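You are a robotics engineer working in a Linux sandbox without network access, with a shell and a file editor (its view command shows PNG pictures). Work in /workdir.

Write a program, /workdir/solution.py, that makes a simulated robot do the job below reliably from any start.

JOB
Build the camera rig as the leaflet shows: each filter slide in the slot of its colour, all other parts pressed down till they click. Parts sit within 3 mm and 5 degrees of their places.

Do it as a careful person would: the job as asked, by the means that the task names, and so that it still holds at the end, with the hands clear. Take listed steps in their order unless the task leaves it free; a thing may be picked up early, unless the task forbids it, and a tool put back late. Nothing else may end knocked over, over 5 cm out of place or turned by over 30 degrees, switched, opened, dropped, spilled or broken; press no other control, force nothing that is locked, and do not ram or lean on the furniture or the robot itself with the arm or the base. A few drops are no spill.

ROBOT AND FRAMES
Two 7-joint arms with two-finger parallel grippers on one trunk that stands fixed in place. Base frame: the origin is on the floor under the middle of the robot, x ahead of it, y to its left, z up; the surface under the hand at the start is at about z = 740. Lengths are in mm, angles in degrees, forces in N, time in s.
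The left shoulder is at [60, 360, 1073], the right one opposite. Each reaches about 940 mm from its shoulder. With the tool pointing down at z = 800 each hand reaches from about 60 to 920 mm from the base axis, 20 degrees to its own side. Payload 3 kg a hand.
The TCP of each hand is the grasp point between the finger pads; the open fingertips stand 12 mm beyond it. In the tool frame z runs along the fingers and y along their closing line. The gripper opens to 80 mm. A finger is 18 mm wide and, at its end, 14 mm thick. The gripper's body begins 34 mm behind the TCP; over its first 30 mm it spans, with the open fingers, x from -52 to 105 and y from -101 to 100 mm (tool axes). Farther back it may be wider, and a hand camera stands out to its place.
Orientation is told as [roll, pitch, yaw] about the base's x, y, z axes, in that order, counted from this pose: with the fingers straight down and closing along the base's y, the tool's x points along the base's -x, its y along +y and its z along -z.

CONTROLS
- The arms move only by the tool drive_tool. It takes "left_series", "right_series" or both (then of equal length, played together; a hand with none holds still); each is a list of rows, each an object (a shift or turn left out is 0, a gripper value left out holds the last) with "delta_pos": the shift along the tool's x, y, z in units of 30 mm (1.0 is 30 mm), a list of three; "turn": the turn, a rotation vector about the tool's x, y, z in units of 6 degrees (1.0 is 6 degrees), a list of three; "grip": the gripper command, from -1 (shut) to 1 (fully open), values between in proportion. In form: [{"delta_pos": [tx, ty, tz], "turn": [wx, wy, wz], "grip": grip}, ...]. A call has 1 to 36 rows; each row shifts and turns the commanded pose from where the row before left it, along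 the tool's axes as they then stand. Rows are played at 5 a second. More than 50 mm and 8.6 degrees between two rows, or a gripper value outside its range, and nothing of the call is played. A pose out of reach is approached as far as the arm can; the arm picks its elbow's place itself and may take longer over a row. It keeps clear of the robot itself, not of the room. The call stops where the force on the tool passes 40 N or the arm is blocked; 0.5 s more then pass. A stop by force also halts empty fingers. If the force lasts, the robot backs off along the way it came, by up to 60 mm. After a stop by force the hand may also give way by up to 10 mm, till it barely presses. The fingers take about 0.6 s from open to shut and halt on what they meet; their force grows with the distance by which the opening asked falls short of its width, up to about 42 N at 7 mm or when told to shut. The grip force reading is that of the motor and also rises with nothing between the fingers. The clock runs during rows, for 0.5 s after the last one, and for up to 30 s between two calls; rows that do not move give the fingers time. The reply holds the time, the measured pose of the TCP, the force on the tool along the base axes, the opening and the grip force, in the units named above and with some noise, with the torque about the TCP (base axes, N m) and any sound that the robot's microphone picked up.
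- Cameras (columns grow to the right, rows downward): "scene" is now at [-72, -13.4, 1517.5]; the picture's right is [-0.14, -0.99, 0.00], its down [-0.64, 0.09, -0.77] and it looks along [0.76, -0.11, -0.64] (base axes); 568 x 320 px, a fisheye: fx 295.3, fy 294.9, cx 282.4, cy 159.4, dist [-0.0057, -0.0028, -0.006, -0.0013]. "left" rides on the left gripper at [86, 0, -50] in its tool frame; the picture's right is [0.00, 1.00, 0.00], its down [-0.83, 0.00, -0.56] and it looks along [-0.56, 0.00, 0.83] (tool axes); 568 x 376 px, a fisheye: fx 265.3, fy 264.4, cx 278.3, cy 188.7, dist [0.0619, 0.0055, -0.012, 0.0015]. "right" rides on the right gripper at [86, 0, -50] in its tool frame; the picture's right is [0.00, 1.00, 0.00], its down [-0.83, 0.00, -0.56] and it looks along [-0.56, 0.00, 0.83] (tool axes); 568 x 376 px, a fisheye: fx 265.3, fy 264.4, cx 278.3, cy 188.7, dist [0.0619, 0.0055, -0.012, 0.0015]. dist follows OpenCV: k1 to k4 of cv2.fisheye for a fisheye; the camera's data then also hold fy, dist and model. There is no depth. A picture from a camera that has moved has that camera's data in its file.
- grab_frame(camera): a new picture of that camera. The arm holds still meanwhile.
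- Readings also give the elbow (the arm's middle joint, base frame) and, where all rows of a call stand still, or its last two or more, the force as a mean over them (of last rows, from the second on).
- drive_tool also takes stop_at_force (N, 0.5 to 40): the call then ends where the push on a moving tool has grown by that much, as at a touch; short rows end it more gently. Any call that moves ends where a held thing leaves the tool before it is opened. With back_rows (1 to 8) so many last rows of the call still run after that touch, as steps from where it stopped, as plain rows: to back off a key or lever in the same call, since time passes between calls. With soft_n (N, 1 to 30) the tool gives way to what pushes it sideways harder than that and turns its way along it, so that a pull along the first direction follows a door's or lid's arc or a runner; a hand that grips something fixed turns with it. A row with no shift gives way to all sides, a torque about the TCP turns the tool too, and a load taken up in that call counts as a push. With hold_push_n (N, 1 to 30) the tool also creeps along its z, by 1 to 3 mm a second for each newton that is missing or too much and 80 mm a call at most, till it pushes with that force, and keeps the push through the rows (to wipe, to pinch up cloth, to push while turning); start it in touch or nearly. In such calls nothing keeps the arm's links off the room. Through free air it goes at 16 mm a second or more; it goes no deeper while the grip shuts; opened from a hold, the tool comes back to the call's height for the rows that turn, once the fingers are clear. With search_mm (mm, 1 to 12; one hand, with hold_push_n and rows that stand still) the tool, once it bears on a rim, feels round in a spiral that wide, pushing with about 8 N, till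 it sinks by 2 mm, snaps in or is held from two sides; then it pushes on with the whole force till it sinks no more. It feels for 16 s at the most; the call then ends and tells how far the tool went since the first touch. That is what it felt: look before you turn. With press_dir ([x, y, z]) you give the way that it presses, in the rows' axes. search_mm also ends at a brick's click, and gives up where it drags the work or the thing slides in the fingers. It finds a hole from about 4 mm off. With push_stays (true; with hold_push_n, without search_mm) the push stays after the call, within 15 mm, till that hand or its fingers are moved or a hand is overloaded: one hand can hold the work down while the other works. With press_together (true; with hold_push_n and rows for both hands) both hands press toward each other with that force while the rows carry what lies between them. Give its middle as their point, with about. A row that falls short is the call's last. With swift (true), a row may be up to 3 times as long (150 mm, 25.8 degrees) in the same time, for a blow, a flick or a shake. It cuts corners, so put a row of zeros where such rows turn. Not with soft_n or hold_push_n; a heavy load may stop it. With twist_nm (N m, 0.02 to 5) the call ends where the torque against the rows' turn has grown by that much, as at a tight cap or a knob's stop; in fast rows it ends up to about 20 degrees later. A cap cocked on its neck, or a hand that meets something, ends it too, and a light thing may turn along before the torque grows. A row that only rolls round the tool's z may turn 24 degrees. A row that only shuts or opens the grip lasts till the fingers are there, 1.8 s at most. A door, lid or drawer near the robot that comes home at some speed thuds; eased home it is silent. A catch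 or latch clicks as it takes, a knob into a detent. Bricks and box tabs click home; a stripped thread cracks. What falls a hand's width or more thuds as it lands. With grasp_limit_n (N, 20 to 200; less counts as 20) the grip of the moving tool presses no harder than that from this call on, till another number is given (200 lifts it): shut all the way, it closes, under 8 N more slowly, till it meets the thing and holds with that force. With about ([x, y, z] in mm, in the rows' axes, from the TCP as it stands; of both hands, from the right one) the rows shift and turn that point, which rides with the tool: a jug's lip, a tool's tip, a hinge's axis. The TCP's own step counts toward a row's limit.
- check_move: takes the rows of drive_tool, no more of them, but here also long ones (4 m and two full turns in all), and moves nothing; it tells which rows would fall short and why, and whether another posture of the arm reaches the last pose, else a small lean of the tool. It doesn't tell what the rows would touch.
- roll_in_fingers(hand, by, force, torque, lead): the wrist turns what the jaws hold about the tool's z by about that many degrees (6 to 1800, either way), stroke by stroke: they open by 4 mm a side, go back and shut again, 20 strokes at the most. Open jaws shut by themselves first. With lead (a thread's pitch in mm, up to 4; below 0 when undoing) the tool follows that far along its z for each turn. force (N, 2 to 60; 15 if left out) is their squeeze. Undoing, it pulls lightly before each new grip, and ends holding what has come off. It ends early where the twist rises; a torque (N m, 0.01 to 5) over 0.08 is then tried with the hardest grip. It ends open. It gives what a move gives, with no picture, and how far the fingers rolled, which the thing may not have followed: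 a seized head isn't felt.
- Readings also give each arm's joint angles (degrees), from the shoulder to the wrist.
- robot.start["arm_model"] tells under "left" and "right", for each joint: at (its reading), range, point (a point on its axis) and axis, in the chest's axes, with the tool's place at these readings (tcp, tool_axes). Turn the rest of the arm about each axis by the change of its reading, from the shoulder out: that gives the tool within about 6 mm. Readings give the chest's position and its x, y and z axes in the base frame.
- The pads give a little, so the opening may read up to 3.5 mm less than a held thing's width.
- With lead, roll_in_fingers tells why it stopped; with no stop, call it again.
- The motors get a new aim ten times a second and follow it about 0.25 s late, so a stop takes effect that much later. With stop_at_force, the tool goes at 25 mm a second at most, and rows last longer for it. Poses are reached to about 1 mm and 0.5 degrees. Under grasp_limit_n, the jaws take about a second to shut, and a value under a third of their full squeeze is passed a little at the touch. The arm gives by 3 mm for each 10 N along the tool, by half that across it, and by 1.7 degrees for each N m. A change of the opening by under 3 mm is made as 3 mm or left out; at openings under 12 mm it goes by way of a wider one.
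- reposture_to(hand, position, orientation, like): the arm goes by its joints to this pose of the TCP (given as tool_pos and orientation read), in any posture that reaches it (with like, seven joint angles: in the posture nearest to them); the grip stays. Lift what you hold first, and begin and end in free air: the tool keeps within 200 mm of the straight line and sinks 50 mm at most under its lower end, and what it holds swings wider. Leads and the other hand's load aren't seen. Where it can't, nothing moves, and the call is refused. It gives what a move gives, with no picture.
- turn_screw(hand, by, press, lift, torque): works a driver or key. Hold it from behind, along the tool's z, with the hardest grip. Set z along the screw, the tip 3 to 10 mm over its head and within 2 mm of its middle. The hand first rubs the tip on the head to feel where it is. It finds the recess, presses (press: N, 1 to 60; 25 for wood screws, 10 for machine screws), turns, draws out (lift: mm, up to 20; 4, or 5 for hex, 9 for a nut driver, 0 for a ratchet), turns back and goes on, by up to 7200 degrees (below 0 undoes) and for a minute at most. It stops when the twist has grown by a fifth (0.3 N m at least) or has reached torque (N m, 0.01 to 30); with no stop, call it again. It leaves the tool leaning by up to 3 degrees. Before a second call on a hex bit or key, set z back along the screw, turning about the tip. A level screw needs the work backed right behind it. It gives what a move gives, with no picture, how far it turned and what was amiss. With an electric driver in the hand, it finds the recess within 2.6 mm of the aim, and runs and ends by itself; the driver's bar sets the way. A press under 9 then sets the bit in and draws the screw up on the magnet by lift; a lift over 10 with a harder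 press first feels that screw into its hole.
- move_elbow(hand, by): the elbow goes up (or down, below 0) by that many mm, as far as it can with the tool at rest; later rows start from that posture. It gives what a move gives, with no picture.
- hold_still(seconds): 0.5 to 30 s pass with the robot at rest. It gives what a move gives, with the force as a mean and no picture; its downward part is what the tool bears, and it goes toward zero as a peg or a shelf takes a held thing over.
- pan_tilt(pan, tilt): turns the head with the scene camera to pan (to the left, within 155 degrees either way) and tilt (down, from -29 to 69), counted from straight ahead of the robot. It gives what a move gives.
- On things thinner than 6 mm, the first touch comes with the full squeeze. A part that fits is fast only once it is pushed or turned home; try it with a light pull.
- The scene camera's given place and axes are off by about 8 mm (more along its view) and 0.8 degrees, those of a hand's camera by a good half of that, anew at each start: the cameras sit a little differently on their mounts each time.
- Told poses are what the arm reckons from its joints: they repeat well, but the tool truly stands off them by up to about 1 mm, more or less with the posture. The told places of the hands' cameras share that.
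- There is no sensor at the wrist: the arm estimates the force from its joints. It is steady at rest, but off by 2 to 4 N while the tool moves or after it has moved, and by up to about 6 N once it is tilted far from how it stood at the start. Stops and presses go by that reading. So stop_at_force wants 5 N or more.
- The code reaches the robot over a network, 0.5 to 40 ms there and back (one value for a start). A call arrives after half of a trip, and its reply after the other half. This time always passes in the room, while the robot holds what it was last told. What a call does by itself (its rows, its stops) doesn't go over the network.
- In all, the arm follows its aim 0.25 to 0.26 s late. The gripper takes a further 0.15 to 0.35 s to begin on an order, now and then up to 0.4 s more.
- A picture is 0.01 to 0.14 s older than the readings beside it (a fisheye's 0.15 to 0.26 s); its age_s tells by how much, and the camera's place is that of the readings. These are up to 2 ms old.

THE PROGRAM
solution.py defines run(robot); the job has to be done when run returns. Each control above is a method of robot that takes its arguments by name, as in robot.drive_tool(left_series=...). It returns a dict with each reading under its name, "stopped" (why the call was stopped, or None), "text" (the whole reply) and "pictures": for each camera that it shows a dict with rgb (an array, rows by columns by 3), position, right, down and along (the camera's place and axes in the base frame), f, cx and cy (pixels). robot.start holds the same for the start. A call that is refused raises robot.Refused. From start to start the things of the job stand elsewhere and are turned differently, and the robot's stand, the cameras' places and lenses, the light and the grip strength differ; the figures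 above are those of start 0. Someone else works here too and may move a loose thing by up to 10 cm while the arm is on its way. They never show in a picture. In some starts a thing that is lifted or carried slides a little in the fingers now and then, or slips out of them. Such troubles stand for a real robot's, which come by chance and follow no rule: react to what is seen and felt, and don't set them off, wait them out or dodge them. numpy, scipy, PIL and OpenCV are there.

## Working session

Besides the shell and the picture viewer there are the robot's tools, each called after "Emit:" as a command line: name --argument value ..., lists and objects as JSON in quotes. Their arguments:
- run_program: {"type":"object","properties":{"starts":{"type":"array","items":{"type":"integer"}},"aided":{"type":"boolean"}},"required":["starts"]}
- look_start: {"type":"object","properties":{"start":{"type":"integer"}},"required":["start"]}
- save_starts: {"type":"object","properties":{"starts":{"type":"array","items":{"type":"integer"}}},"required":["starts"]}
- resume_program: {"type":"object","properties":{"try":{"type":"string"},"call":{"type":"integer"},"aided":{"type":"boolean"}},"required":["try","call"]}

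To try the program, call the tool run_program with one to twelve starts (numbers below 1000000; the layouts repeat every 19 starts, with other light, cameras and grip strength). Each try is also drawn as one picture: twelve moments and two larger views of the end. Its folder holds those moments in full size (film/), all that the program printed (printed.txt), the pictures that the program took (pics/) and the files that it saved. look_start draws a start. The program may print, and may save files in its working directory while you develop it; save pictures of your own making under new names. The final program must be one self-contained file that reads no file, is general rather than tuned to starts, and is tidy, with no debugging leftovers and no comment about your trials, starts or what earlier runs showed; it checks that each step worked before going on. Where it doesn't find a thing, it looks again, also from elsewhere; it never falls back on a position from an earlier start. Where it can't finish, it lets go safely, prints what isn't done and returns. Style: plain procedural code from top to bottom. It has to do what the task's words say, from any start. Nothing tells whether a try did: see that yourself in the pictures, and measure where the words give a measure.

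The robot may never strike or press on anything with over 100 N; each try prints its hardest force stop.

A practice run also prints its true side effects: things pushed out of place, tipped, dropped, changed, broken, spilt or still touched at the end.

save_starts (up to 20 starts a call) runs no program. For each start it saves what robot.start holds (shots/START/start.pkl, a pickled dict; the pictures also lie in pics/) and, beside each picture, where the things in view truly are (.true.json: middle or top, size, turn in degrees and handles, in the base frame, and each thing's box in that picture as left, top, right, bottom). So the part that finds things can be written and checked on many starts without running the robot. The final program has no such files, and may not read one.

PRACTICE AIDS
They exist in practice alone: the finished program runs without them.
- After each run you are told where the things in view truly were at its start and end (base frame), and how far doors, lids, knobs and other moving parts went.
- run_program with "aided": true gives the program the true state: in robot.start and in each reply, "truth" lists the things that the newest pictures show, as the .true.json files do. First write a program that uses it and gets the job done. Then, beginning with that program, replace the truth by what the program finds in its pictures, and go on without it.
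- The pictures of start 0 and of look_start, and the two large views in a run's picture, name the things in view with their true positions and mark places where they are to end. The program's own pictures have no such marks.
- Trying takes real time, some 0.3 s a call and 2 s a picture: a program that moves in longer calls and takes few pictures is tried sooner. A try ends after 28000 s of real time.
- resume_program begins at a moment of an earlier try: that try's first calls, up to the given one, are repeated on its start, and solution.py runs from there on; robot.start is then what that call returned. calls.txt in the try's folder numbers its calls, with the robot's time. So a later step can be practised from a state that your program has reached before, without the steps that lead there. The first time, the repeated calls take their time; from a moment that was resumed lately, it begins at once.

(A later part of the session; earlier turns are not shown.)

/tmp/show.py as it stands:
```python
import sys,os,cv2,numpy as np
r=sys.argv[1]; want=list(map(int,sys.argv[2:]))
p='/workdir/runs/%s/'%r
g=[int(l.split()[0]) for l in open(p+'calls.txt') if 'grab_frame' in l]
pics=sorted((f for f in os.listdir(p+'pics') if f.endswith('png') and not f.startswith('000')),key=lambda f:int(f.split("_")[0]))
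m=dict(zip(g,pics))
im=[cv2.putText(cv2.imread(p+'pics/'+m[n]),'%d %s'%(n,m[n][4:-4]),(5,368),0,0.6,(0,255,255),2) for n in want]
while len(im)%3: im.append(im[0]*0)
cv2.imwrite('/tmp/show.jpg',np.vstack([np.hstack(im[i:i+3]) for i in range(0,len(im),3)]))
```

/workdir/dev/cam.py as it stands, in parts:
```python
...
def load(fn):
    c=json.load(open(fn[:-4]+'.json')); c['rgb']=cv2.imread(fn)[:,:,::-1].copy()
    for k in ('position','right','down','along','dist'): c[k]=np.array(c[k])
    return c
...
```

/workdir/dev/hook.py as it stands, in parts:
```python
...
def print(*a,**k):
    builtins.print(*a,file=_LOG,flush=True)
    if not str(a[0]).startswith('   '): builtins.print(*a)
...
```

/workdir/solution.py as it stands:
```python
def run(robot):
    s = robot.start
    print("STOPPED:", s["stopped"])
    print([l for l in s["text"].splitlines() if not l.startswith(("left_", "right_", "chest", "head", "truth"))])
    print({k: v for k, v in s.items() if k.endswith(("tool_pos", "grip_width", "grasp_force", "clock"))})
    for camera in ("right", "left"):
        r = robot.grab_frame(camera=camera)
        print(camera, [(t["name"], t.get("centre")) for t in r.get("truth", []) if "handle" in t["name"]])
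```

```bash
cd /workdir && python3 /tmp/show.py 028_start127 596 603 607 611 614 617 621 627 631 && python3 - <<'EOF'
import os,json
p='/workdir/runs/028_start127/'
g=[int(l.split()[0]) for l in open(p+'calls.txt') if 'grab_frame' in l]
pics=sorted((f for f in os.listdir(p+'pics') if f.endswith('png') and not f.startswith('000')),key=lambda f:int(f.split("_")[0]))
m=dict(zip(g,pics))
for n in (596,603,607,611,614,617,621,627,631):
    j=json.load(open(p+'pics/'+m[n][:-4]+'.json')); print(n,m[n],j.get('position'))
EOF
```

```text
596 643_right.png [447.5, 55.8, 968.2]
603 650_left.png [495.0, 214.2, 980.7]
607 654_left.png [426.1, 84.4, 980.2]
611 658_left.png [438.5, 400.1, 1198.6]
614 661_left.png [675.6, 329.3, 1182.7]
617 664_left.png [662.3, 119.7, 1177.6]
621 668_left.png [480.9, 210.1, 1191.8]
627 674_right.png [439.2, -398.8, 1198.0]
631 679_right.png [676.3, -328.9, 1181.6]
```

View /tmp/show.jpg

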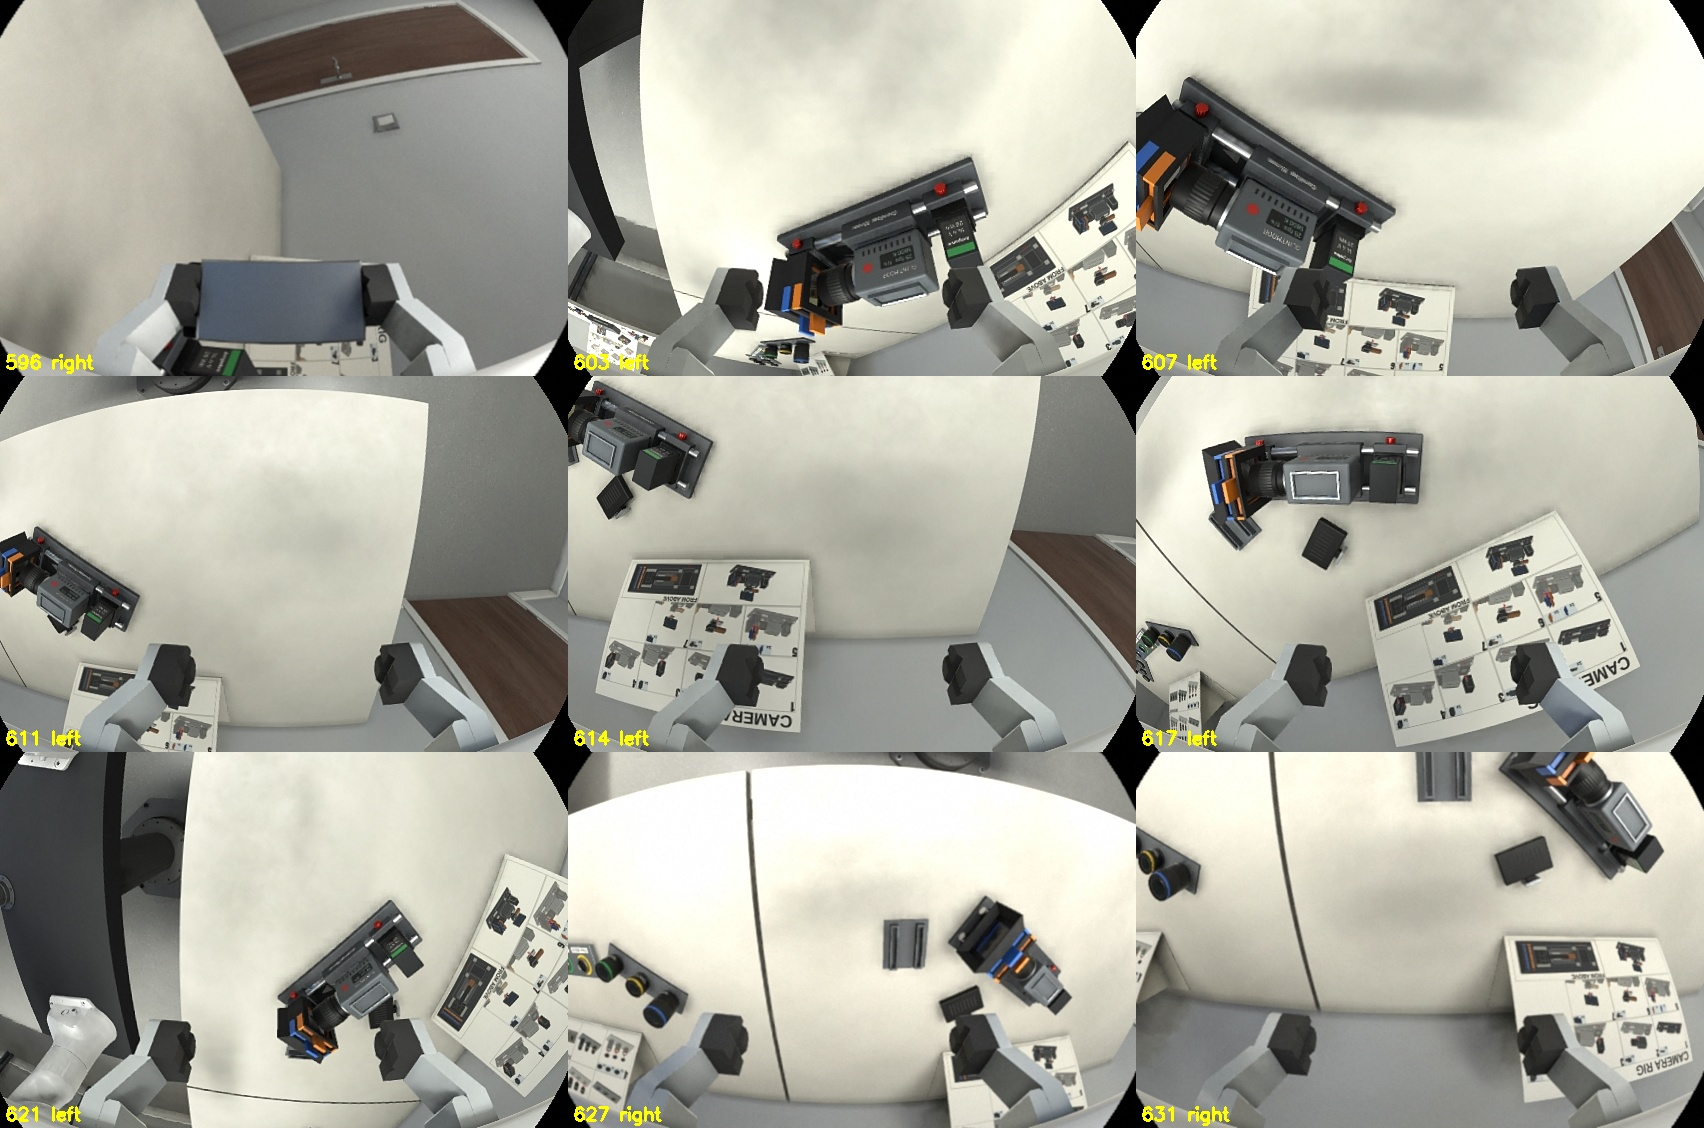

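Emit:
resume_program --try "028_start127" --call 624 --aided true

```text
start 127: the program ran to its end; ended at 910 s after 2 calls; force stops 0; side effects: rig handle is still touched; picture: runs/035_start127/film.png
truly, at the start (base frame, mm): camera table stand middle [667.0, -49.0, 764.0], turned -124.0 degrees; orange filter slide middle [638.0, -313.0, 794.0], turned -87.0 degrees; blue filter slide middle [636.0, -265.0, 794.0], turned -87.0 degrees; box camera middle [562.0, 426.0, 768.0], turned 53.0 degrees; block battery middle [685.0, 232.0, 758.0], turned 23.0 degrees; matte box middle [953.0, -269.0, 767.0], turned 12.0 degrees; carrying handle middle [839.0, 270.0, 756.0], turned -24.0 degrees; field monitor middle [869.0, -93.0, 751.0], turned -64.0 degrees; slotted holder middle [637.0, -289.0, 750.0], turned -87.0 degrees
truly, at the end (base frame, mm): camera table stand middle [667.0, -49.0, 764.0], turned -123.0 degrees; orange filter slide middle [611.0, -135.0, 836.0], turned -123.0 degrees; blue filter slide middle [601.0, -151.0, 836.0], turned -123.0 degrees; box camera middle [659.0, -62.0, 821.0], turned -123.0 degrees; block battery middle [723.0, 35.0, 810.0], turned 56.0 degrees; matte box middle [601.0, -150.0, 820.0], turned -123.0 degrees; carrying handle middle [529.0, -395.0, 1115.0], turned -90.0 degrees; field monitor middle [783.0, -144.0, 751.0], turned -64.0 degrees; slotted holder middle [639.0, -289.0, 750.0], turned -87.0 degrees
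STOPPED: None
['clock: 909.7']
{'clock': 909.7, 'left_tool_pos': [429.6, 467.8, 1120.2], 'left_grip_width': 70.6, 'left_grasp_force': 0.2, 'right_tool_pos': [513.3, -399.8, 1130.3], 'right_grip_width': 55.7, 'right_grasp_force': 32.2}
right [('carrying handle', [529.0, -395.0, 1115.0])]
left [('carrying handle', [529.0, -395.0, 1115.0])]
```

Emit:
resume_program --try "028_start127" --call 631 --aided true

```text
start 127: the program ran to its end; ended at 917 s after 2 calls; force stops 0; side effects: none; picture: runs/036_start127/film.png
truly, at the start (base frame, mm): camera table stand middle [667.0, -49.0, 764.0], turned -124.0 degrees; orange filter slide middle [638.0, -313.0, 794.0], turned -87.0 degrees; blue filter slide middle [636.0, -265.0, 794.0], turned -87.0 degrees; box camera middle [562.0, 426.0, 768.0], turned 53.0 degrees; block battery middle [685.0, 232.0, 758.0], turned 23.0 degrees; matte box middle [953.0, -269.0, 767.0], turned 12.0 degrees; carrying handle middle [839.0, 270.0, 756.0], turned -24.0 degrees; field monitor middle [869.0, -93.0, 751.0], turned -64.0 degrees; slotted holder middle [637.0, -289.0, 750.0], turned -87.0 degrees
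truly, at the end (base frame, mm): camera table stand middle [667.0, -49.0, 764.0], turned -123.0 degrees; orange filter slide middle [611.0, -135.0, 836.0], turned -123.0 degrees; blue filter slide middle [601.0, -151.0, 836.0], turned -123.0 degrees; box camera middle [659.0, -62.0, 821.0], turned -123.0 degrees; block battery middle [723.0, 35.0, 810.0], turned 56.0 degrees; matte box middle [601.0, -150.0, 820.0], turned -123.0 degrees; carrying handle middle [570.0, -225.0, 764.0], turned -130.0 degrees; field monitor middle [783.0, -144.0, 751.0], turned -64.0 degrees; slotted holder middle [639.0, -289.0, 750.0], turned -87.0 degrees
STOPPED: None
['taken']
{'clock': 917.0, 'left_tool_pos': [429.6, 467.8, 1120.4], 'left_grip_width': 70.6, 'left_grasp_force': 0.0, 'right_tool_pos': [759.3, -330.6, 1125.2], 'right_grip_width': 80.1, 'right_grasp_force': 0.0}
right [('carrying handle', [570.0, -225.0, 764.0])]
left [('carrying handle', [570.0, -225.0, 764.0])]
```

```bash
cd /workdir && cp final_027.py solution.py && grep -h -A6 "LOST" runs/02[0-5]*/log.txt | cut -c1-230 | head -150
```

```text
   #201 t1428 LOST in drive_tool [array([ 429.9,  467.9, 1120. ]), array([766.2, -31.7, 790.4])] []
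the handle has left the fingers; trying again
   #201 t1428 >> locate handle
   #205 t1433 right drive_tool {} grip pos [750.3 -43.9 913.2] F [ 0.6 -1.3 -0.4] T [25. 15.  8.] w 79.9 g 0 | 
   #211 find handle True 1.44/1.43/0.96 1 places [773.4 -45.  755.5] err [ 0.4  0.  -0.5] tilt 90
   route handle 0 NONE
   #211 t1439 >> fetch handle
--
   #448 t1806 LOST in reposture_to [array([ 428. ,  467.6, 1120.8]), array([ 593.7, -279. ,  882.8])] []
the orange slide has left the fingers; trying again
   #448 t1806 >> locate orange slide
   #451 t1811 right drive_tool {} grip pos [ 553.5 -284.6  906.3] F [ 2.4 -0.9 -1.9] T [23. 28. -2.] w 79.9 g 0 | 
   #458 find orange slide True 1.24/1.24/1.24 1 places [ 610.1 -239.3  753. ] err [ 1.1  0.7 -2. ] tilt 76
   #468 find orange slide True 1.26/1.26/1.25 1 places [ 609.5 -239.6  753.2] err [ 0.5  0.4 -1.8] tilt 76
   route orange slide 15 cost 8.2 right [ 0.  0. 94.] o49 c2.7 -> right [ 0.  0. 94.] o49 c5.5 tilt 60
--
   #342 t514 LOST in drive_tool [array([ 430.1,  468.3, 1120.5]), array([ 618.3, -376.3,  864.8])] []
the blue slide has left the fingers; trying again
   #342 t514 >> locate blue slide
   #346 t521 right drive_tool {} grip pos [ 602.1 -351.1  953.6] F [ 0.6  0.  -0.1] T [ 7. -1. 16.] w 79.5 g 0 | 
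   #353 find blue slide True 1.53/1.51/1.51 1 places [ 617.3 -380.8  795.2] err [0.3 0.2 1.2] tilt 4
   route blue slide 14 cost 4.3 right [ 0.  0. 94.] o49 c2.0 -> right [ 0.  0. 94.] o49 c2.4 tilt 0
   #353 t529 >> pick_up blue slide
--
   #497 t713 LOST in drive_tool [array([724.6, 106.1, 827. ]), array([ 430.2, -468.1, 1121. ])] []
the handle has left the fingers; trying again
   #497 t713 >> locate handle
   #500 t718 left drive_tool {} grip pos [698.6 127.4 913.9] F [-2.1  1.3  0.4] T [-14. -28.  20.] w 79.9 g 0 | 
   #507 find handle True 1.47/1.47/1.47 1 places [701.9 116.7 757.8] err [-0.1 -0.3  1.8] tilt 90
   route handle 21 cost 9.5 left [16.  8. 24.] o71 c1.5 -> right [-18.   0.  37.] o44 c1.9 tilt 30
   #507 t726 >> pick_up handle
--
   #519 t748 LOST in reposture_to [array([735.7, 140.2, 867.2]), array([ 430.3, -468.1, 1121. ])] []
the handle has left the fingers; trying again
   #519 t748 >> locate handle
   #522 t754 left drive_tool {} grip pos [693.  139.3 914.4] F [-0.3  2.5 -0.9] T [-22.   0. -29.] w 79.9 g 0 | 
   #528 find handle True 1.48/1.48/1.48 1 places [712.4 168.5 756.9] err [-0.6 -0.5  0.9] tilt 90
   route handle 8 cost 15.5 left [ 0. -3.  3.] o67 c6.2 -> right [18.  0. 38.] o56 c2.3 tilt 45
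   #528 t760 >> pick_up handle
--
   #171 t263 LOST in reposture_to [array([555. ,  98.4, 981.6]), array([ 430.7, -467.2, 1121.1])] ['heard: thud']
the battery has left the fingers; trying again
   #171 t263 >> locate battery
   #175 t270 left drive_tool {} grip pos [616.5 176.4 927.1] F [-0.4 -0.3 -1.4] T [  9. -23.  -3.] w 79.9 g 0 | 
   #181 find battery False 0.00 1 places  
   #181 find battery True 1.55/1.53/1.53 3 places [561.9 -13.2 759.4] err [-0.1  0.8  1.4] tilt 90
   #181 find handle True 1.49/1.49/1.06 1 places [640.2 -18.2 757. ] err [ 1.2 -0.2  1. ] tilt 90
--
   #81 t143 LOST in reposture_to [array([655.1, 221.8, 900.7]), array([ 429.6, -469.4, 1119.7])] []
the camera has left the fingers; trying again
   #81 t143 >> locate camera
   #84 t148 left drive_tool {} grip pos [595.8 302.2 951.7] F [-0.5  0.7  0.6] T [  1. -11.  -8.] w 79.9 g 0 | 
   #86 MOVED carrying handle [719.0, 138.0, 756.0] -17.0 90 -> [744.0, 109.0, 756.0] -16.0 90
   #90 find camera True 1.55/1.55/1.38 1 places [704.3 224.2 777. ] err [ 0.3 -0.8 -1. ] tilt 180
   #90 find handle True 1.55/1.05/0.54 1 places [743.9 108.  755.3] err [-0.1 -1.  -0.7] tilt 90
--
   #134 t226 LOST in reposture_to [array([ 430. ,  468.4, 1119.1]), array([ 439.1,  114.9, 1017. ])] ['heard: thud, thud']
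the camera has left the fingers; trying again
   #134 t226 >> locate camera
   #139 MOVED block battery [588.0, 142.0, 758.0] 41.0 90 -> [661.0, 104.0, 758.0] 22.0 90
   #139 MOVED carrying handle [744.0, 109.0, 756.0] -16.0 90 -> [761.0, 104.0, 756.0] -9.0 90
   #144 find camera False 0.43/0.40/0.36 1 places  
   #144 find camera True 1.44/1.15/1.14 6 places [494.3 427.2 768.7] err [-1.7 -5.8  0.7] tilt 90
--
   #168 t284 LOST in reposture_to [array([449.6, 217.9, 917.9]), array([ 430.7, -467.9, 1119.3])] ['heard: thud']
the camera has left the fingers; trying again
   #168 t284 >> locate camera
   #171 t290 left drive_tool {} grip pos [466.3 423.2 951.6] F [-1.9  0.5 -0.4] T [ -2. -15.  -9.] w 79.9 g 0 | 
   #178 find camera False 0.70/0.62/0.59 1 places  
   #178 find camera True 1.61/1.58/1.56 3 places [379.2 140.8 767.2] err [ 0.2 -0.2 -0.8] tilt 90
   #187 find camera True 1.66/1.66/1.66 1 places [379.5 141.  767.7] err [ 0.5 -0.  -0.3] tilt 90
--
   #653 t972 LOST in reposture_to [array([ 430. ,  467.2, 1119.4]), array([520.9, 159.9, 969.7])] ['heard: thud']
the handle has left the fingers; trying again
   #653 t972 >> locate handle
   #662 find handle False 0.02 1 places  
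   #662 find handle True 1.54/1.54/1.52 2 places [643.  262.9 761.5] err [ 1.  -0.1 -2.5] tilt 175
   #671 find handle True 1.46/1.46/1.46 1 places [642.7 262.9 762.4] err [ 0.7 -0.1 -1.6] tilt 175
   route handle 22 cost 9.6 left [0. 0. 3.] o78 c2.9 -> right [18.  0. 38.] o56 c1.0 tilt 0
--
   #828 t1230 LOST in reposture_to [array([562.7, 175.5, 904.5]), array([ 430.4, -467.7, 1119.3])] ['heard: thud']
the handle has left the fingers; trying again
   #828 t1230 >> locate handle
   #830 t1234 left drive_tool {} grip pos [557.8 235.1 929.8] F [ 0.1  0.9 -1.5] T [-16.  -8. -10.] w 79.9 g 0 | 
   #833 POSTURE [ 10.3   4.    4.8 139.    4.   30.6 -17.5] [  1.7   4.2  13.2 139.    2.5  30.6 -16.5]
   #837 find handle False 0.71/0.67/0.64 1 places  
   #837 find handle True 1.44/1.43/1.43 2 places [591.2 106.7 761.9] err [ 0.2 -1.3 -2.1] tilt 175
--
   #892 t1330 LOST in reposture_to [array([ 429.7,  468.4, 1119.5]), array([522.9, 110.8, 970.2])] ['heard: thud']
the handle has left the fingers; trying again
   #892 t1330 >> locate handle
   #893 POSTURE [-15.   -3.9  24.6 126.2  34.7  56.8  -8.1] [-25.   -4.4  34.5 126.1  35.4  57.1  -8.6]
   #902 find handle False 0.01 1 places  
   #902 find handle True 1.58/1.58/1.57 2 places [644.3 234.5 754.9] err [ 0.3 -0.5 -1.1] tilt 90
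   #912 find handle True 1.61/1.61/1.60 1 places [644.  234.5 755.4] err [ 0.  -0.5 -0.6] tilt 90
--
   #922 t1376 LOST in drive_tool [array([627.4, 222.4, 825.3]), array([ 430.2, -467.6, 1118.8])] []
the handle has left the fingers; trying again
   #922 t1376 >> locate handle
   #926 t1382 left drive_tool {} grip pos [626.8 255.2 912.8] F [2.  0.8 0.9] T [  1.  29. -13.] w 79.7 g 0 | 
   #932 find handle True 1.56/1.55/1.54 1 places [631.1 250.2 755.2] err [ 0.1 -0.8 -0.8] tilt 90
   route handle 36 cost 8.8 left [16. -8. 24.] o71 c0.8 -> right [-18.   0.  37.] o44 c1.8 tilt 30
   #932 t1388 >> pick_up handle
--
   #942 t1404 LOST in drive_tool [array([614. , 239.4, 824.3]), array([ 430.2, -467.6, 1118.8])] []
the handle has left the fingers; trying again
   #942 t1404 >> locate handle
   #945 t1410 left drive_tool {} grip pos [615.1 271.5 912.3] F [0.  0.9 0.9] T [-13.  -9. -18.] w 79.9 g 0 | 
   #951 find handle True 1.55/1.54/1.54 1 places [606.8 244.5 755.3] err [-0.2 -0.5 -0.7] tilt 90
   route handle 36 cost 8.9 left [16. -8. 24.] o71 c1.0 -> right [-18.   0.  37.] o44 c1.8 tilt 30
   #951 t1416 >> pick_up handle
--
   #274 t410 LOST in reposture_to [array([ 429.9,  467.9, 1120.3]), array([ 432.4, -315.2,  957.6])] ['heard: thud']
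the matte box has left the fingers; trying again
   #274 t410 >> locate matte box
   #277 t415 right drive_tool {} grip pos [ 559.4 -208.1  944.4] F [-1.2  1.4  1. ] T [-33. -13.   5.] w 79.9 g 0 | 
   #282 POSTURE [-15.3   4.1  25.2 136.6  10.3  33.6 -56.3] [ -6.7   3.8  16.6 136.7  11.5  33.5 -57. ]
   #284 find matte box False 0.50/0.49/0.47 1 places  
   #284 find matte box True 1.42/1.27/1.24 4 places [ 440.8 -289.1  767.8] err [0.8 0.9 0.8] tilt 90
--
   #159 t252 LOST in drive_tool [array([427.9, -14.4, 823. ]), array([ 430.4, -467.7, 1119.3])] []
the battery has left the fingers; trying again
   #159 t252 >> locate battery
   #169 find battery True 1.53/1.50/1.50 1 places [408.6  -8.8 756.8] err [ 0.6  0.2 -1.2] tilt 90
   route battery 83 cost 5.7 left [-5.  0. 56.] o63 c2.4 -> left [-5.  0. 56.] o74 c3.3 tilt 60
   #169 t266 >> pick_up battery
   #174 t279 left drive_tool {} grip pos [473. -26. 839.] F [ 1.5 -0.8  0.3] T [ 3. 17.  7.] w 63.3 g 0 | 
--
   #112 t196 LOST in drive_tool [array([740.8, 179. , 844.3]), array([ 430.1, -467.9, 1120.2])] []
the camera has left the fingers; trying again
   #112 t196 >> locate camera
   #115 t201 left drive_tool {} grip pos [704.2 212.7 949.9] F [ 1.4 -1.9 -0.8] T [  8.   5. -12.] w 79.9 g 0 | 
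   #122 find camera True 1.56/1.56/1.56 1 places [722.2 187.8 767.1] err [ 0.2 -1.2 -0.9] tilt 90
   #122 find battery True 1.61/1.60/1.42 1 places [687.8  61.9 756.3] err [ 0.8 -1.1 -1.7] tilt 90
   route camera 13 cost 10.9 left [43. 17. 36.] o80 c3.5 -> right [-15.   0.  58.] o78 c1.8 tilt 15
--
   #135 t232 LOST in reposture_to [array([667.1, 138.3, 934.3]), array([ 429.7, -467.6, 1120.7])] ['heard: thud']
the camera has left the fingers; trying again
   #135 t232 >> locate camera
   #137 t235 left drive_tool {} grip pos [714.3 228.  957.3] F [ 0.  -0.2 -3.2] T [ -8. -14. -13.] w 79.9 g 0 | 
   #139 MOVED block battery [687.0, 63.0, 758.0] -3.0 90 -> [688.0, 60.0, 758.0] -10.0 90
   #143 find camera True 1.38/1.38/1.37 1 places [797.4 197.6 766.7] err [ 0.4 -0.4 -1.3] tilt 90
   #143 find handle True 1.45/1.45/1.07 1 places [810.9 292.5 755.2] err [-0.1 -0.5 -0.8] tilt 90
--
   #458 t641 LOST in reposture_to [array([640.6, 135. , 921.2]), array([ 430. , -467.6, 1119.4])] ['heard: thud']
the handle has left the fingers; trying again
   #458 t641 >> locate handle
   #460 t644 left drive_tool {} grip pos [527.2 208.7 926.6] F [-0.2 -0.5  0.4] T [ 6.  2. -5.] w 79.8 g 0 | 
   #463 POSTURE [-27.    2.   46.6 143.4  -2.8  28.4   2.2] [-15.2   1.6  34.9 143.5  -1.9  28.3   1.4]
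   #466 find handle False 0.10 1 places  
```

```bash
cd /workdir && grep -l "left the tool" runs/*/* 2>/dev/null | head; grep -h "left the tool" runs/*/log.txt runs/*/printed.txt 2>/dev/null | cut -c1-330 | head -20; cat dev/lay.py dev/load.py dev/ed.py
```

```text
runs/015_start13/log.txt
runs/017_start19/solution.py
runs/017_start21/solution.py
runs/017_start22/solution.py
runs/017_start23/solution.py
runs/017_start24/solution.py
runs/017_start25/solution.py
runs/017_start27/solution.py
runs/017_start28/solution.py
runs/017_start29/solution.py
   #199 t326 left reposture_to {}  pos [678.  302.3 893.8] F [-0.3 -0.8 -1.6] T [  4. -11.  22.] w 7.0 g 0 | stopped (left hand): the held thing left the tool
exec(open('/workdir/dev/load.py').read()); exec(open('/workdir/dev/common.py').read())
def layout(s):
    T={}
    for c in ['scene','left','right']:
        for t in json.load(open(f'shots/{s}/pics/000_{c}.true.json'))['things']: T[t['name']]=t
    for f in glob.glob(f'runs/00[89]_start{s}/log.pkl'): T.update({t['name']:t for l in pickle.load(open(f,'rb')) for t in l[3]})
    prepare(Record(start=pickle.load(open(f'shots/{s}/start.pkl','rb'))))
    WORLD.outline=np.array([[-1,0,300],[1,0,-1000],[0,1,-520],[0,-1,-700.]])
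    for t in WORLD.things: t.frame=true_frame(t,T) if NAMES[t.name] in T else None
    WORLD.leaflet.model=model_of(easel_solids(),8)
    return T
import sys,pickle,time,glob,json,os; sys.path.insert(0,'/workdir/dev')
_src=''.join(open(f).read() for f in sorted(glob.glob('/workdir/src/*.py')))
open('/tmp/joined.py','w').write(_src)
exec(compile(_src,'/tmp/joined.py','exec'))
np.set_printoptions(precision=2,suppress=True,linewidth=200)
def sub(f,a,b,n=1):
    f='/workdir/src/'+f; s=open(f).read(); assert a in s,(f,a); open(f,'w').write(s.replace(a,b) if n==0 else s.replace(a,b,n))
def between(f,a,b,new):
    f='/workdir/src/'+f; s=open(f).read(); i=s.index(a); j=s.index(b,i+1) if b else len(s); open(f,'w').write(s[:i]+new+s[j:])
```

```bash
cd /workdir && python3 - <<'EOF'
L=[l.split() for l in open('runs/028_start123/calls.txt') if l[0].isdigit()]
s=''
prev=0
for l in L[:420]:
    n,t,name=int(l[0]),float(l[1]),l[3]
    c={'drive_tool':'d','reposture_to':'r','grab_frame':'G'}.get(name,'?')
    s+=(' [%d]'%n if c=='G' else ' %s%.1f'%(c,t-prev)); prev=t
print(s)
EOF
cat runs/028_start123/printed.txt
```

```text
 r2.2 r1.7 r1.5 d1.1 [5] r1.8 r1.7 d1.1 [9] r2.1 d1.8 [12] r1.8 r1.7 d1.1 [16] r1.7 r1.6 r1.8 d1.2 [21] r1.7 r1.5 d1.2 [25] r1.4 d1.1 [28] r1.9 r1.6 d1.1 [32] r6.7 r1.7 r1.6 d1.1 [37] r1.8 r1.5 d1.1 [41] r1.3 d1.1 [44] r1.9 r1.8 d1.1 [48] r1.6 r1.7 r1.7 d1.2 [53] r1.8 r1.5 d1.1 [57] r1.2 d1.2 [60] r1.8 r1.7 d1.1 [64] r4.4 r1.7 r1.4 d1.2 [69] r2.3 d1.1 [72] r1.3 d1.1 [75] r1.7 r1.6 d1.1 [79] r1.8 r1.6 r1.5 d1.1 [84] r2.5 d1.1 [87] r1.4 d1.1 [90] r1.8 r1.6 d1.1 [94] r4.7 r1.6 r1.7 d1.1 [99] r1.8 r1.5 d1.2 [103] r1.2 d1.1 [106] r1.9 r1.7 d1.1 [110] r2.2 r1.9 d1.1 [114] r2.3 r1.6 d1.8 [118] r1.9 d1.9 [121] r1.8 r1.7 d1.1 [125] r6.1 r1.8 r1.8 d1.1 [130] r1.7 r1.7 d1.2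 [134] r2.0 r1.8 d1.1 [138] r2.5 r1.6 r2.4 r1.6 d1.9 [144] r1.9 r1.8 d1.1 [148] r1.9 r1.7 d1.1 [152] r31.9 r1.8 r2.0 d1.2 [157] r1.7 r1.6 r1.6 d1.1 [162] r7.6 d1.9 d3.0 d1.1 d1.1 d1.2 d1.1 d1.1 d1.1 d6.3 d2.0 r1.8 r1.8 r1.8 d1.7 d1.1 [179] r1.9 r1.8 d1.1 [183] r4.2 r2.0 d1.1 [187] r1.7 r1.6 r1.6 d1.1 [192] r7.2 r1.6 r1.6 d1.2 [197] r1.7 r1.7 r1.8 d1.1 [202] r5.9 r1.5 r1.0 d2.1 d2.9 d1.1 d1.2 d1.1 d1.1 d1.1 d1.1 d6.3 d2.0 r1.3 r1.7 r1.8 r1.2 d1.9 d1.1 [222] r1.9 r1.9 d1.1 [226] r3.6 r1.9 d1.1 [230] r1.7 r1.6 r1.7 d1.1 [235] r6.7 r1.8 r1.7 d1.1 [240] r1.8 r1.7 r1.7 d1.1 [245] r7.1 r1.6 r1.0 d1.7 d2.9 d1.2 d1.1 d1.1 d1.1 d1.1 d1.2 d1.1 d6.3 d1.9 r1.6 r1.4 r1.5 r1.5 d1.7 d1.1 [266] r1.9 r1.7 d1.2 [270] r4.1 r1.9 d1.1 [274] r2.3 r2.0 d1.1 [278] r7.3 r1.6 r1.6 d1.1 [283] r1.8 r1.7 r1.6 d1.1 [288] r7.3 r1.4 d2.1 d2.9 d1.1 d1.1 d1.2 d1.1 d1.1 d1.1 d6.4 d1.9 r1.3 r1.8 r1.7 r1.3 d1.9 d1.1 [307] r1.7 r1.6 r1.6 d1.1 [312] r3.8 r2.0 d1.2 [316] r1.9 r1.8 d1.1 [320] r5.6 r1.8 d1.2 [324] r1.9 r1.8 d1.1 [328] r7.8 d2.0 d2.9 d1.1 d1.1 d1.1 d1.1 d1.2 d1.1 d6.3 d1.9 r1.3 r1.6 r1.5 r1.4 d1.7 d1.1 [346] r1.8 r1.8 d1.1 [350] r3.8 r1.8 d1.1 [354] r2.0 r1.8 d1.1 [358] r8.0 r1.7 r1.7 d1.1 [363] r1.9 r1.9 r1.8 d1.1 [368] r5.2 d1.1 d1.1 [372] d1.4 [374] d2.2 d1.5 d1.6 d1.5 [379] r2.6 r1.6 r1.6 d1.1 [384] r2.7 d1.1 d1.1 [388] d1.7 [390] d2.5 d1.5 d1.5 d1.3 d1.6 r2.2 r2.3 [398] r3.5 d1.2 r2.0 r1.8 d1.1 [404] [405] [406] d2.1 [408] [409] d1.6 d1.1 d1.1 d1.1 d1.1 d1.2 d1.1 d1.1 d1.1 d1.1 d1.2
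the matte box is not where it was; trying again
the matte box has left the fingers; trying again
The rig is built.
```

```bash
cd /workdir && cat > solution.py <<'EOF'
def run(robot):
    s = robot.start
    print([l for l in s["text"].splitlines() if not l.startswith(("right_", "chest", "head", "truth"))])
    for camera in ("left", "scene"):
        r = robot.grab_frame(camera=camera)
        print(camera, [(t["name"], t.get("centre"), t.get("yaw"), t.get("tilt")) for t in r.get("truth", []) if "handle" in t["name"]])
EOF
```

```text
(no output)
```

Emit:
resume_program --try "028_start123" --call 171 --aided true

```text
start 123: the program ran to its end; ended at 256 s after 2 calls; force stops 0; side effects: rig handle is still touched; rig leaflet is still touched; picture: runs/037_start123/film.png
truly, at the start (base frame, mm): camera table stand middle [624.0, -23.0, 764.0], turned 117.0 degrees; orange filter slide middle [792.0, -411.0, 794.0], turned -56.0 degrees; blue filter slide middle [766.0, -371.0, 794.0], turned -56.0 degrees; box camera middle [505.0, 235.0, 768.0], turned 88.0 degrees; block battery middle [676.0, 344.0, 758.0], turned -112.0 degrees; matte box middle [471.0, -313.0, 767.0], turned -170.0 degrees; carrying handle middle [937.0, 315.0, 756.0], turned -115.0 degrees; field monitor middle [761.0, -265.0, 751.0], turned -179.0 degrees; slotted holder middle [779.0, -391.0, 750.0], turned -56.0 degrees
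truly, at the end (base frame, mm): camera table stand middle [624.0, -23.0, 764.0], turned 117.0 degrees; orange filter slide middle [792.0, -411.0, 794.0], turned -56.0 degrees; blue filter slide middle [766.0, -371.0, 794.0], turned -56.0 degrees; box camera middle [505.0, 235.0, 768.0], turned 88.0 degrees; block battery middle [676.0, 344.0, 758.0], turned -112.0 degrees; matte box middle [471.0, -313.0, 767.0], turned -170.0 degrees; carrying handle middle [938.0, 317.0, 757.0], turned -115.0 degrees; field monitor middle [761.0, -265.0, 751.0], turned -179.0 degrees; leaflet middle [989.0, 0.0, 873.0], turned -94.0 degrees
['clock: 256.1', 'left_tool_pos: [916.6, 297.5, 789.3]', 'left_orientation: [-0.9, -38.1, 30.3]', 'left_contact_force: [-6.4, -1.1, 9.1]', 'left_mean force: [-5.91, -1.13, 9.13]', 'left_torque: [-0.26, -0.37, 0.1]', 'left_grip_width: 0.0', 'left_grasp_force: 33.2', 'left_joint angles: [6.9, 72.6, -2.9, 53.2, -41.4, 28.4, 69.3]', 'left_elbow: [383.9, 325.0, 1088.7]', "left joints allow a turn about the tool's z of: [280.0, -80.0]"]
left [('carrying handle', [938.0, 317.0, 757.0], -115.0, 90)]
scene [('carrying handle', [938.0, 317.0, 757.0], -115.0, 90)]
```

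Emit:
resume_program --try "028_start123" --call 172 --aided true

```text
start 123: the program ran to its end; ended at 262 s after 2 calls; force stops 0; side effects: none; picture: runs/038_start123/film.png
truly, at the start (base frame, mm): camera table stand middle [624.0, -23.0, 764.0], turned 117.0 degrees; orange filter slide middle [792.0, -411.0, 794.0], turned -56.0 degrees; blue filter slide middle [766.0, -371.0, 794.0], turned -56.0 degrees; box camera middle [505.0, 235.0, 768.0], turned 88.0 degrees; block battery middle [676.0, 344.0, 758.0], turned -112.0 degrees; matte box middle [471.0, -313.0, 767.0], turned -170.0 degrees; carrying handle middle [937.0, 315.0, 756.0], turned -115.0 degrees; field monitor middle [761.0, -265.0, 751.0], turned -179.0 degrees; slotted holder middle [779.0, -391.0, 750.0], turned -56.0 degrees
truly, at the end (base frame, mm): camera table stand middle [624.0, -23.0, 764.0], turned 117.0 degrees; orange filter slide middle [792.0, -411.0, 794.0], turned -56.0 degrees; blue filter slide middle [766.0, -371.0, 794.0], turned -56.0 degrees; box camera middle [505.0, 235.0, 768.0], turned 88.0 degrees; block battery middle [676.0, 344.0, 758.0], turned -112.0 degrees; matte box middle [471.0, -313.0, 767.0], turned -170.0 degrees; carrying handle middle [939.0, 315.0, 756.0], turned -109.0 degrees; field monitor middle [761.0, -265.0, 751.0], turned -179.0 degrees; leaflet middle [989.0, 0.0, 873.0], turned -94.0 degrees
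['clock: 262.4', 'left_tool_pos: [776.2, 297.3, 769.0]', 'left_orientation: [-0.3, -38.0, 30.1]', 'left_contact_force: [-1.0, -1.2, 2.2]', 'left_torque: [0.1, -0.06, 0.07]', 'left_grip_width: 0.0', 'left_grasp_force: 32.3', 'left_joint angles: [24.2, 52.7, -24.2, 97.1, -58.1, 7.2, 100.3]', 'left_elbow: [345.0, 269.1, 1204.2]', "left joints allow a turn about the tool's z of: [310.0, -110.0]"]
left [('carrying handle', [939.0, 315.0, 756.0], -109.0, 90)]
scene [('carrying handle', [939.0, 315.0, 756.0], -109.0, 90)]
```

```bash
cd /workdir && cp final_027.py solution.py && cat dev/tsurvey.py dev/tleaf.py dev/replay.py dev/common.py; python3 - <<'EOF'
import glob,os,json
for d in sorted(glob.glob('runs/02[678]_*')):
    pics=sorted((f for f in os.listdir(d+'/pics') if f.endswith('json') and not f.startswith('000') and 'true' not in f),key=lambda f:int(f.split('_')[0]))
    n=0
    for f in pics:
        if json.load(open(d+'/pics/'+f))['position'][2]<1080: break
        n+=1
    s=int(d.split('start')[1]); print(d[5:],'layout',s%19,'high views',n, 'calls',sum(1 for _ in open(d+'/calls.txt')))
EOF
```

```text
exec(open('/workdir/dev/replay.py').read())
def truth_of(s):
    T=layout(s%19); return T,{t.name:t.frame for t in WORLD.things}
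for run in sys.argv[1:]:
    s=int(run.split('start')[1]); T,F=truth_of(s); prepare(Record(start=WORLD.state))
    log=open(f'runs/{run}/log.txt').read()
    n1=int(re.search(r'#(\d+) find stand',log).group(1)); n2=int(re.search(r'#(\d+) find blue',log).group(1))
    V1=views_of(run,0,n1); V2=views_of(run,n1+1,n2); out=[]
    sweep=lambda h:list(V1); park=lambda h:None
    la=iter([V2,[]]); look_around=lambda *a:next(la)
    def find(thing,views,places,*a):
        t=time.time(); r=_find(thing,views,places,*a); e=''
        if r and F[thing.name] is not None:
            e='%.0f/%.0f'%min(apart(thing.frame,F[thing.name]@pose(rotation=turn(Z*h)),thing.model.middle) for h in (0,180)[:1+thing.twin])
        out.append('%s %d %s %s%s'%(thing.name[:4],len(places),'/'.join('%.2f'%x for x in WORLD.scores[:2]),e,'' if r else 'NO')); return r
    t=time.time(); survey(); print(s,WORLD.tones,' | '.join(out),'%.0fs'%(time.time()-t),flush=True)
exec(open('/workdir/dev/load.py').read()); exec(open('/workdir/dev/common.py').read())
ims=[];mat=[]
for run in sorted(glob.glob('runs/00[89]_*'),key=lambda r:int(r.split('start')[1])):
    log=pickle.load(open(run+'/log.pkl','rb')); s=int(run.split('start')[1])
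    prepare(Record(start=pickle.load(open(f'shots/{s}/start.pkl','rb'))))
    T={t['name']:t for l in log for t in l[3]}
    V=[]
    for hand,pic,state,_ in log:
        WORLD.state=state; V.append(view_of(pic,hand)); V[-1].rgb=np.asarray(pic['rgb'])
    lf=true_frame(WORLD.leaflet,T)
    u,v=np.meshgrid(np.arange(-212,212,.7),np.arange(313,0,-.7))
    P=carry(lf,np.dstack([u,-100+v*.5,v*.866]))
    def worth(w):
        px=project(w,P[::20,::20]); n=np.linalg.norm(px[1:,1:]-px[:-1,1:],axis=2)*np.linalg.norm(px[1:,1:]-px[1:,:-1],axis=2)
        return (n*sample(w.valid,px)[1:,1:]).sum()*sample(w.valid,px).mean()**3
    w=max(V,key=worth); im=sample(w.rgb,project(w,P)).copy(); cv2.putText(im,str(s),(5,25),0,1,(255,0,0),2); ims.append(im)
    m=WORLD.parts[2]; mf=true_frame(m,T); c=carry(mf,m.model.middle)
    row=[]
    for w in views_on(c,60,V,2):
        a,b=np.meshgrid(np.arange(-80,80,1.),np.arange(-80,80,1.)); yaw=T['matte box']['yaw']
        Q=c+np.dstack([a,b,0*a])@turn(Z*yaw).T
        row.append(sample(w.rgb,project(w,Q)))
    im=np.hstack(row).copy(); cv2.putText(im,'%d t%d'%(s,T['matte box']['tilt']),(5,20),0,.6,(255,0,0),2); mat.append(im)
sheet(ims[:6],3,'dev/leafA.jpg'); sheet(ims[6:],3,'dev/leafB.jpg'); sheet(mat,4,'dev/matte.jpg')
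exec(open('/workdir/dev/lay.py').read())
import re
def views_of(run,lo,hi):
    out=[]
    ns=[int(l.split()[0]) for l in open(f'runs/{run}/calls.txt') if 'grab_frame' in l]
    fs=sorted([f for f in glob.glob(f'runs/{run}/pics/*.json') if '/000_' not in f and 'true' not in f],key=lambda f:int(os.path.basename(f).split('_')[0]))
    for n,f in zip(ns,fs):
        hand=os.path.basename(f)[:-5].split('_')[1]
        if not lo<=n<=hi: continue
        p=json.load(open(f)); p['rgb']=cv2.imread(f[:-4]+'png')[:,:,::-1]
        st=dict(WORLD.state)
        R=Rotation.from_matrix(np.array([p['right'],p['down'],p['along']]).T@np.array([[0,1,0],[-.829,0,-.559],[-.559,0,.829]])).as_matrix()
        for h in HANDS:
            tool=pose(np.array(p['position'])-R@LENS,R) if h==hand else pose([430,SHOULDERS[h][1]*1.3,1120],DOWNWARD)
            st[h+'_tool_pos']=tool[:3,3]; st[h+'_orientation']=Rotation.from_matrix(tool[:3,:3]@DOWNWARD).as_euler('xyz',degrees=True); st[h+'_grip_width']=80
            if h!=hand:
                j=postures(h,tool); st[h+'_joint angles']=j[strain(h,j).argmin()]
        WORLD.state=st
        v=view_of(p,hand); v.n=n; out.append(v)
    return out
def mounts_of(run):
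    l=[l for l in open(f'runs/{run}/log.txt') if 'calib' in l][0]
    a=re.findall(r'\[(.*?)\]',l)[-2:]
    WORLD.mounts={h:np.array(x.split(),float) for h,x in zip(HANDS,a)}
_find=find
def find(thing,views,places,*a):
    return _find(thing,views,places,*a)
NAMES={'stand':'camera table stand','camera':'box camera','battery':'block battery','matte box':'matte box','blue slide':'blue filter slide','orange slide':'orange filter slide','handle':'carrying handle','monitor':'field monitor','holder':'slotted holder','leaflet':'leaflet'}
def overlay(v,things,s=2):
    im=(255*np.clip(v.smooth*0.85,0,1)**0.7*(0.6+0.4*v.valid[...,None])).astype(np.uint8)
    im=cv2.resize(im,None,fx=s,fy=s,interpolation=cv2.INTER_CUBIC)
    for t in things:
        if t.frame is None: continue
        e=visible_edges(t.model,t.frame,v,others(t))
        if not len(e.pixels): continue
        _,q=nearest_peak(*edge_peaks(v,e,4),np.zeros(len(e.pixels)),1)
        for p,g in zip(e.pixels,q): cv2.circle(im,tuple(np.round(((p+.5)*s-.5)*16).astype(int)),10,(0,255,0) if g>0.4 else (255,0,0),-1,cv2.LINE_AA,4)
    return im[::-1,::-1]
def sheet(ims,cols,fn):
    ims=list(ims)
    while len(ims)%cols: ims.append(ims[0]*0)
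    cv2.imwrite(fn,np.vstack([np.hstack(ims[i:i+cols]) for i in range(0,len(ims),cols)])[:,:,::-1])
def true_frame(t,T):
    tr=T[NAMES[t.name]]; n=t.name
    R={'camera':turn(X*90),'battery':turn(Y*90),'matte box':turn(-Y*90) if tr['tilt']>45 else np.eye(3),'handle':turn(-Y*5)@turn(X*90),'monitor':turn(X*94)}.get(n,np.eye(3))
    if n=='leaflet': return pose([*tr['centre'][:2],740],turn(Z*tr['yaw']))
    return pose(tr['centre'],turn(Z*tr['yaw'])@R)@pose(-t.model.middle)
026_start100 layout 5 high views 8 calls 591
026_start101 layout 6 high views 8 calls 646
026_start102 layout 7 high views 8 calls 590
026_start103 layout 8 high views 8 calls 593
026_start104 layout 9 high views 8 calls 744
026_start105 layout 10 high views 8 calls 634
026_start106 layout 11 high views 8 calls 682
026_start107 layout 12 high views 8 calls 584
026_start108 layout 13 high views 8 calls 703
026_start109 layout 14 high views 8 calls 655
026_start98 layout 3 high views 8 calls 622
026_start99 layout 4 high views 8 calls 633
027_start110 layout 15 high views 8 calls 623
027_start111 layout 16 high views 8 calls 585
027_start112 layout 17 high views 8 calls 682
027_start113 layout 18 high views 8 calls 590
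027_start114 layout 0 high views 8 calls 750
027_start115 layout 1 high views 8 calls 590
027_start116 layout 2 high views 8 calls 572
027_start118 layout 4 high views 8 calls 606
027_start122 layout 8 high views 8 calls 708
027_start125 layout 11 high views 8 calls 586
027_start126 layout 12 high views 8 calls 585
027_start144 layout 11 high views 8 calls 589
028_start117 layout 3 high views 8 calls 630
028_start119 layout 5 high views 8 calls 617
028_start120 layout 6 high views 8 calls 604
028_start121 layout 7 high views 8 calls 581
028_start123 layout 9 high views 32 calls 1317
028_start124 layout 10 high views 8 calls 625
028_start127 layout 13 high views 8 calls 6099
028_start128 layout 14 high views 8 calls 635
028_start132 layout 18 high views 8 calls 622
028_start133 layout 0 high views 8 calls 594
028_start142 layout 9 high views 8 calls 725
028_start146 layout 13 high views 8 calls 681
```

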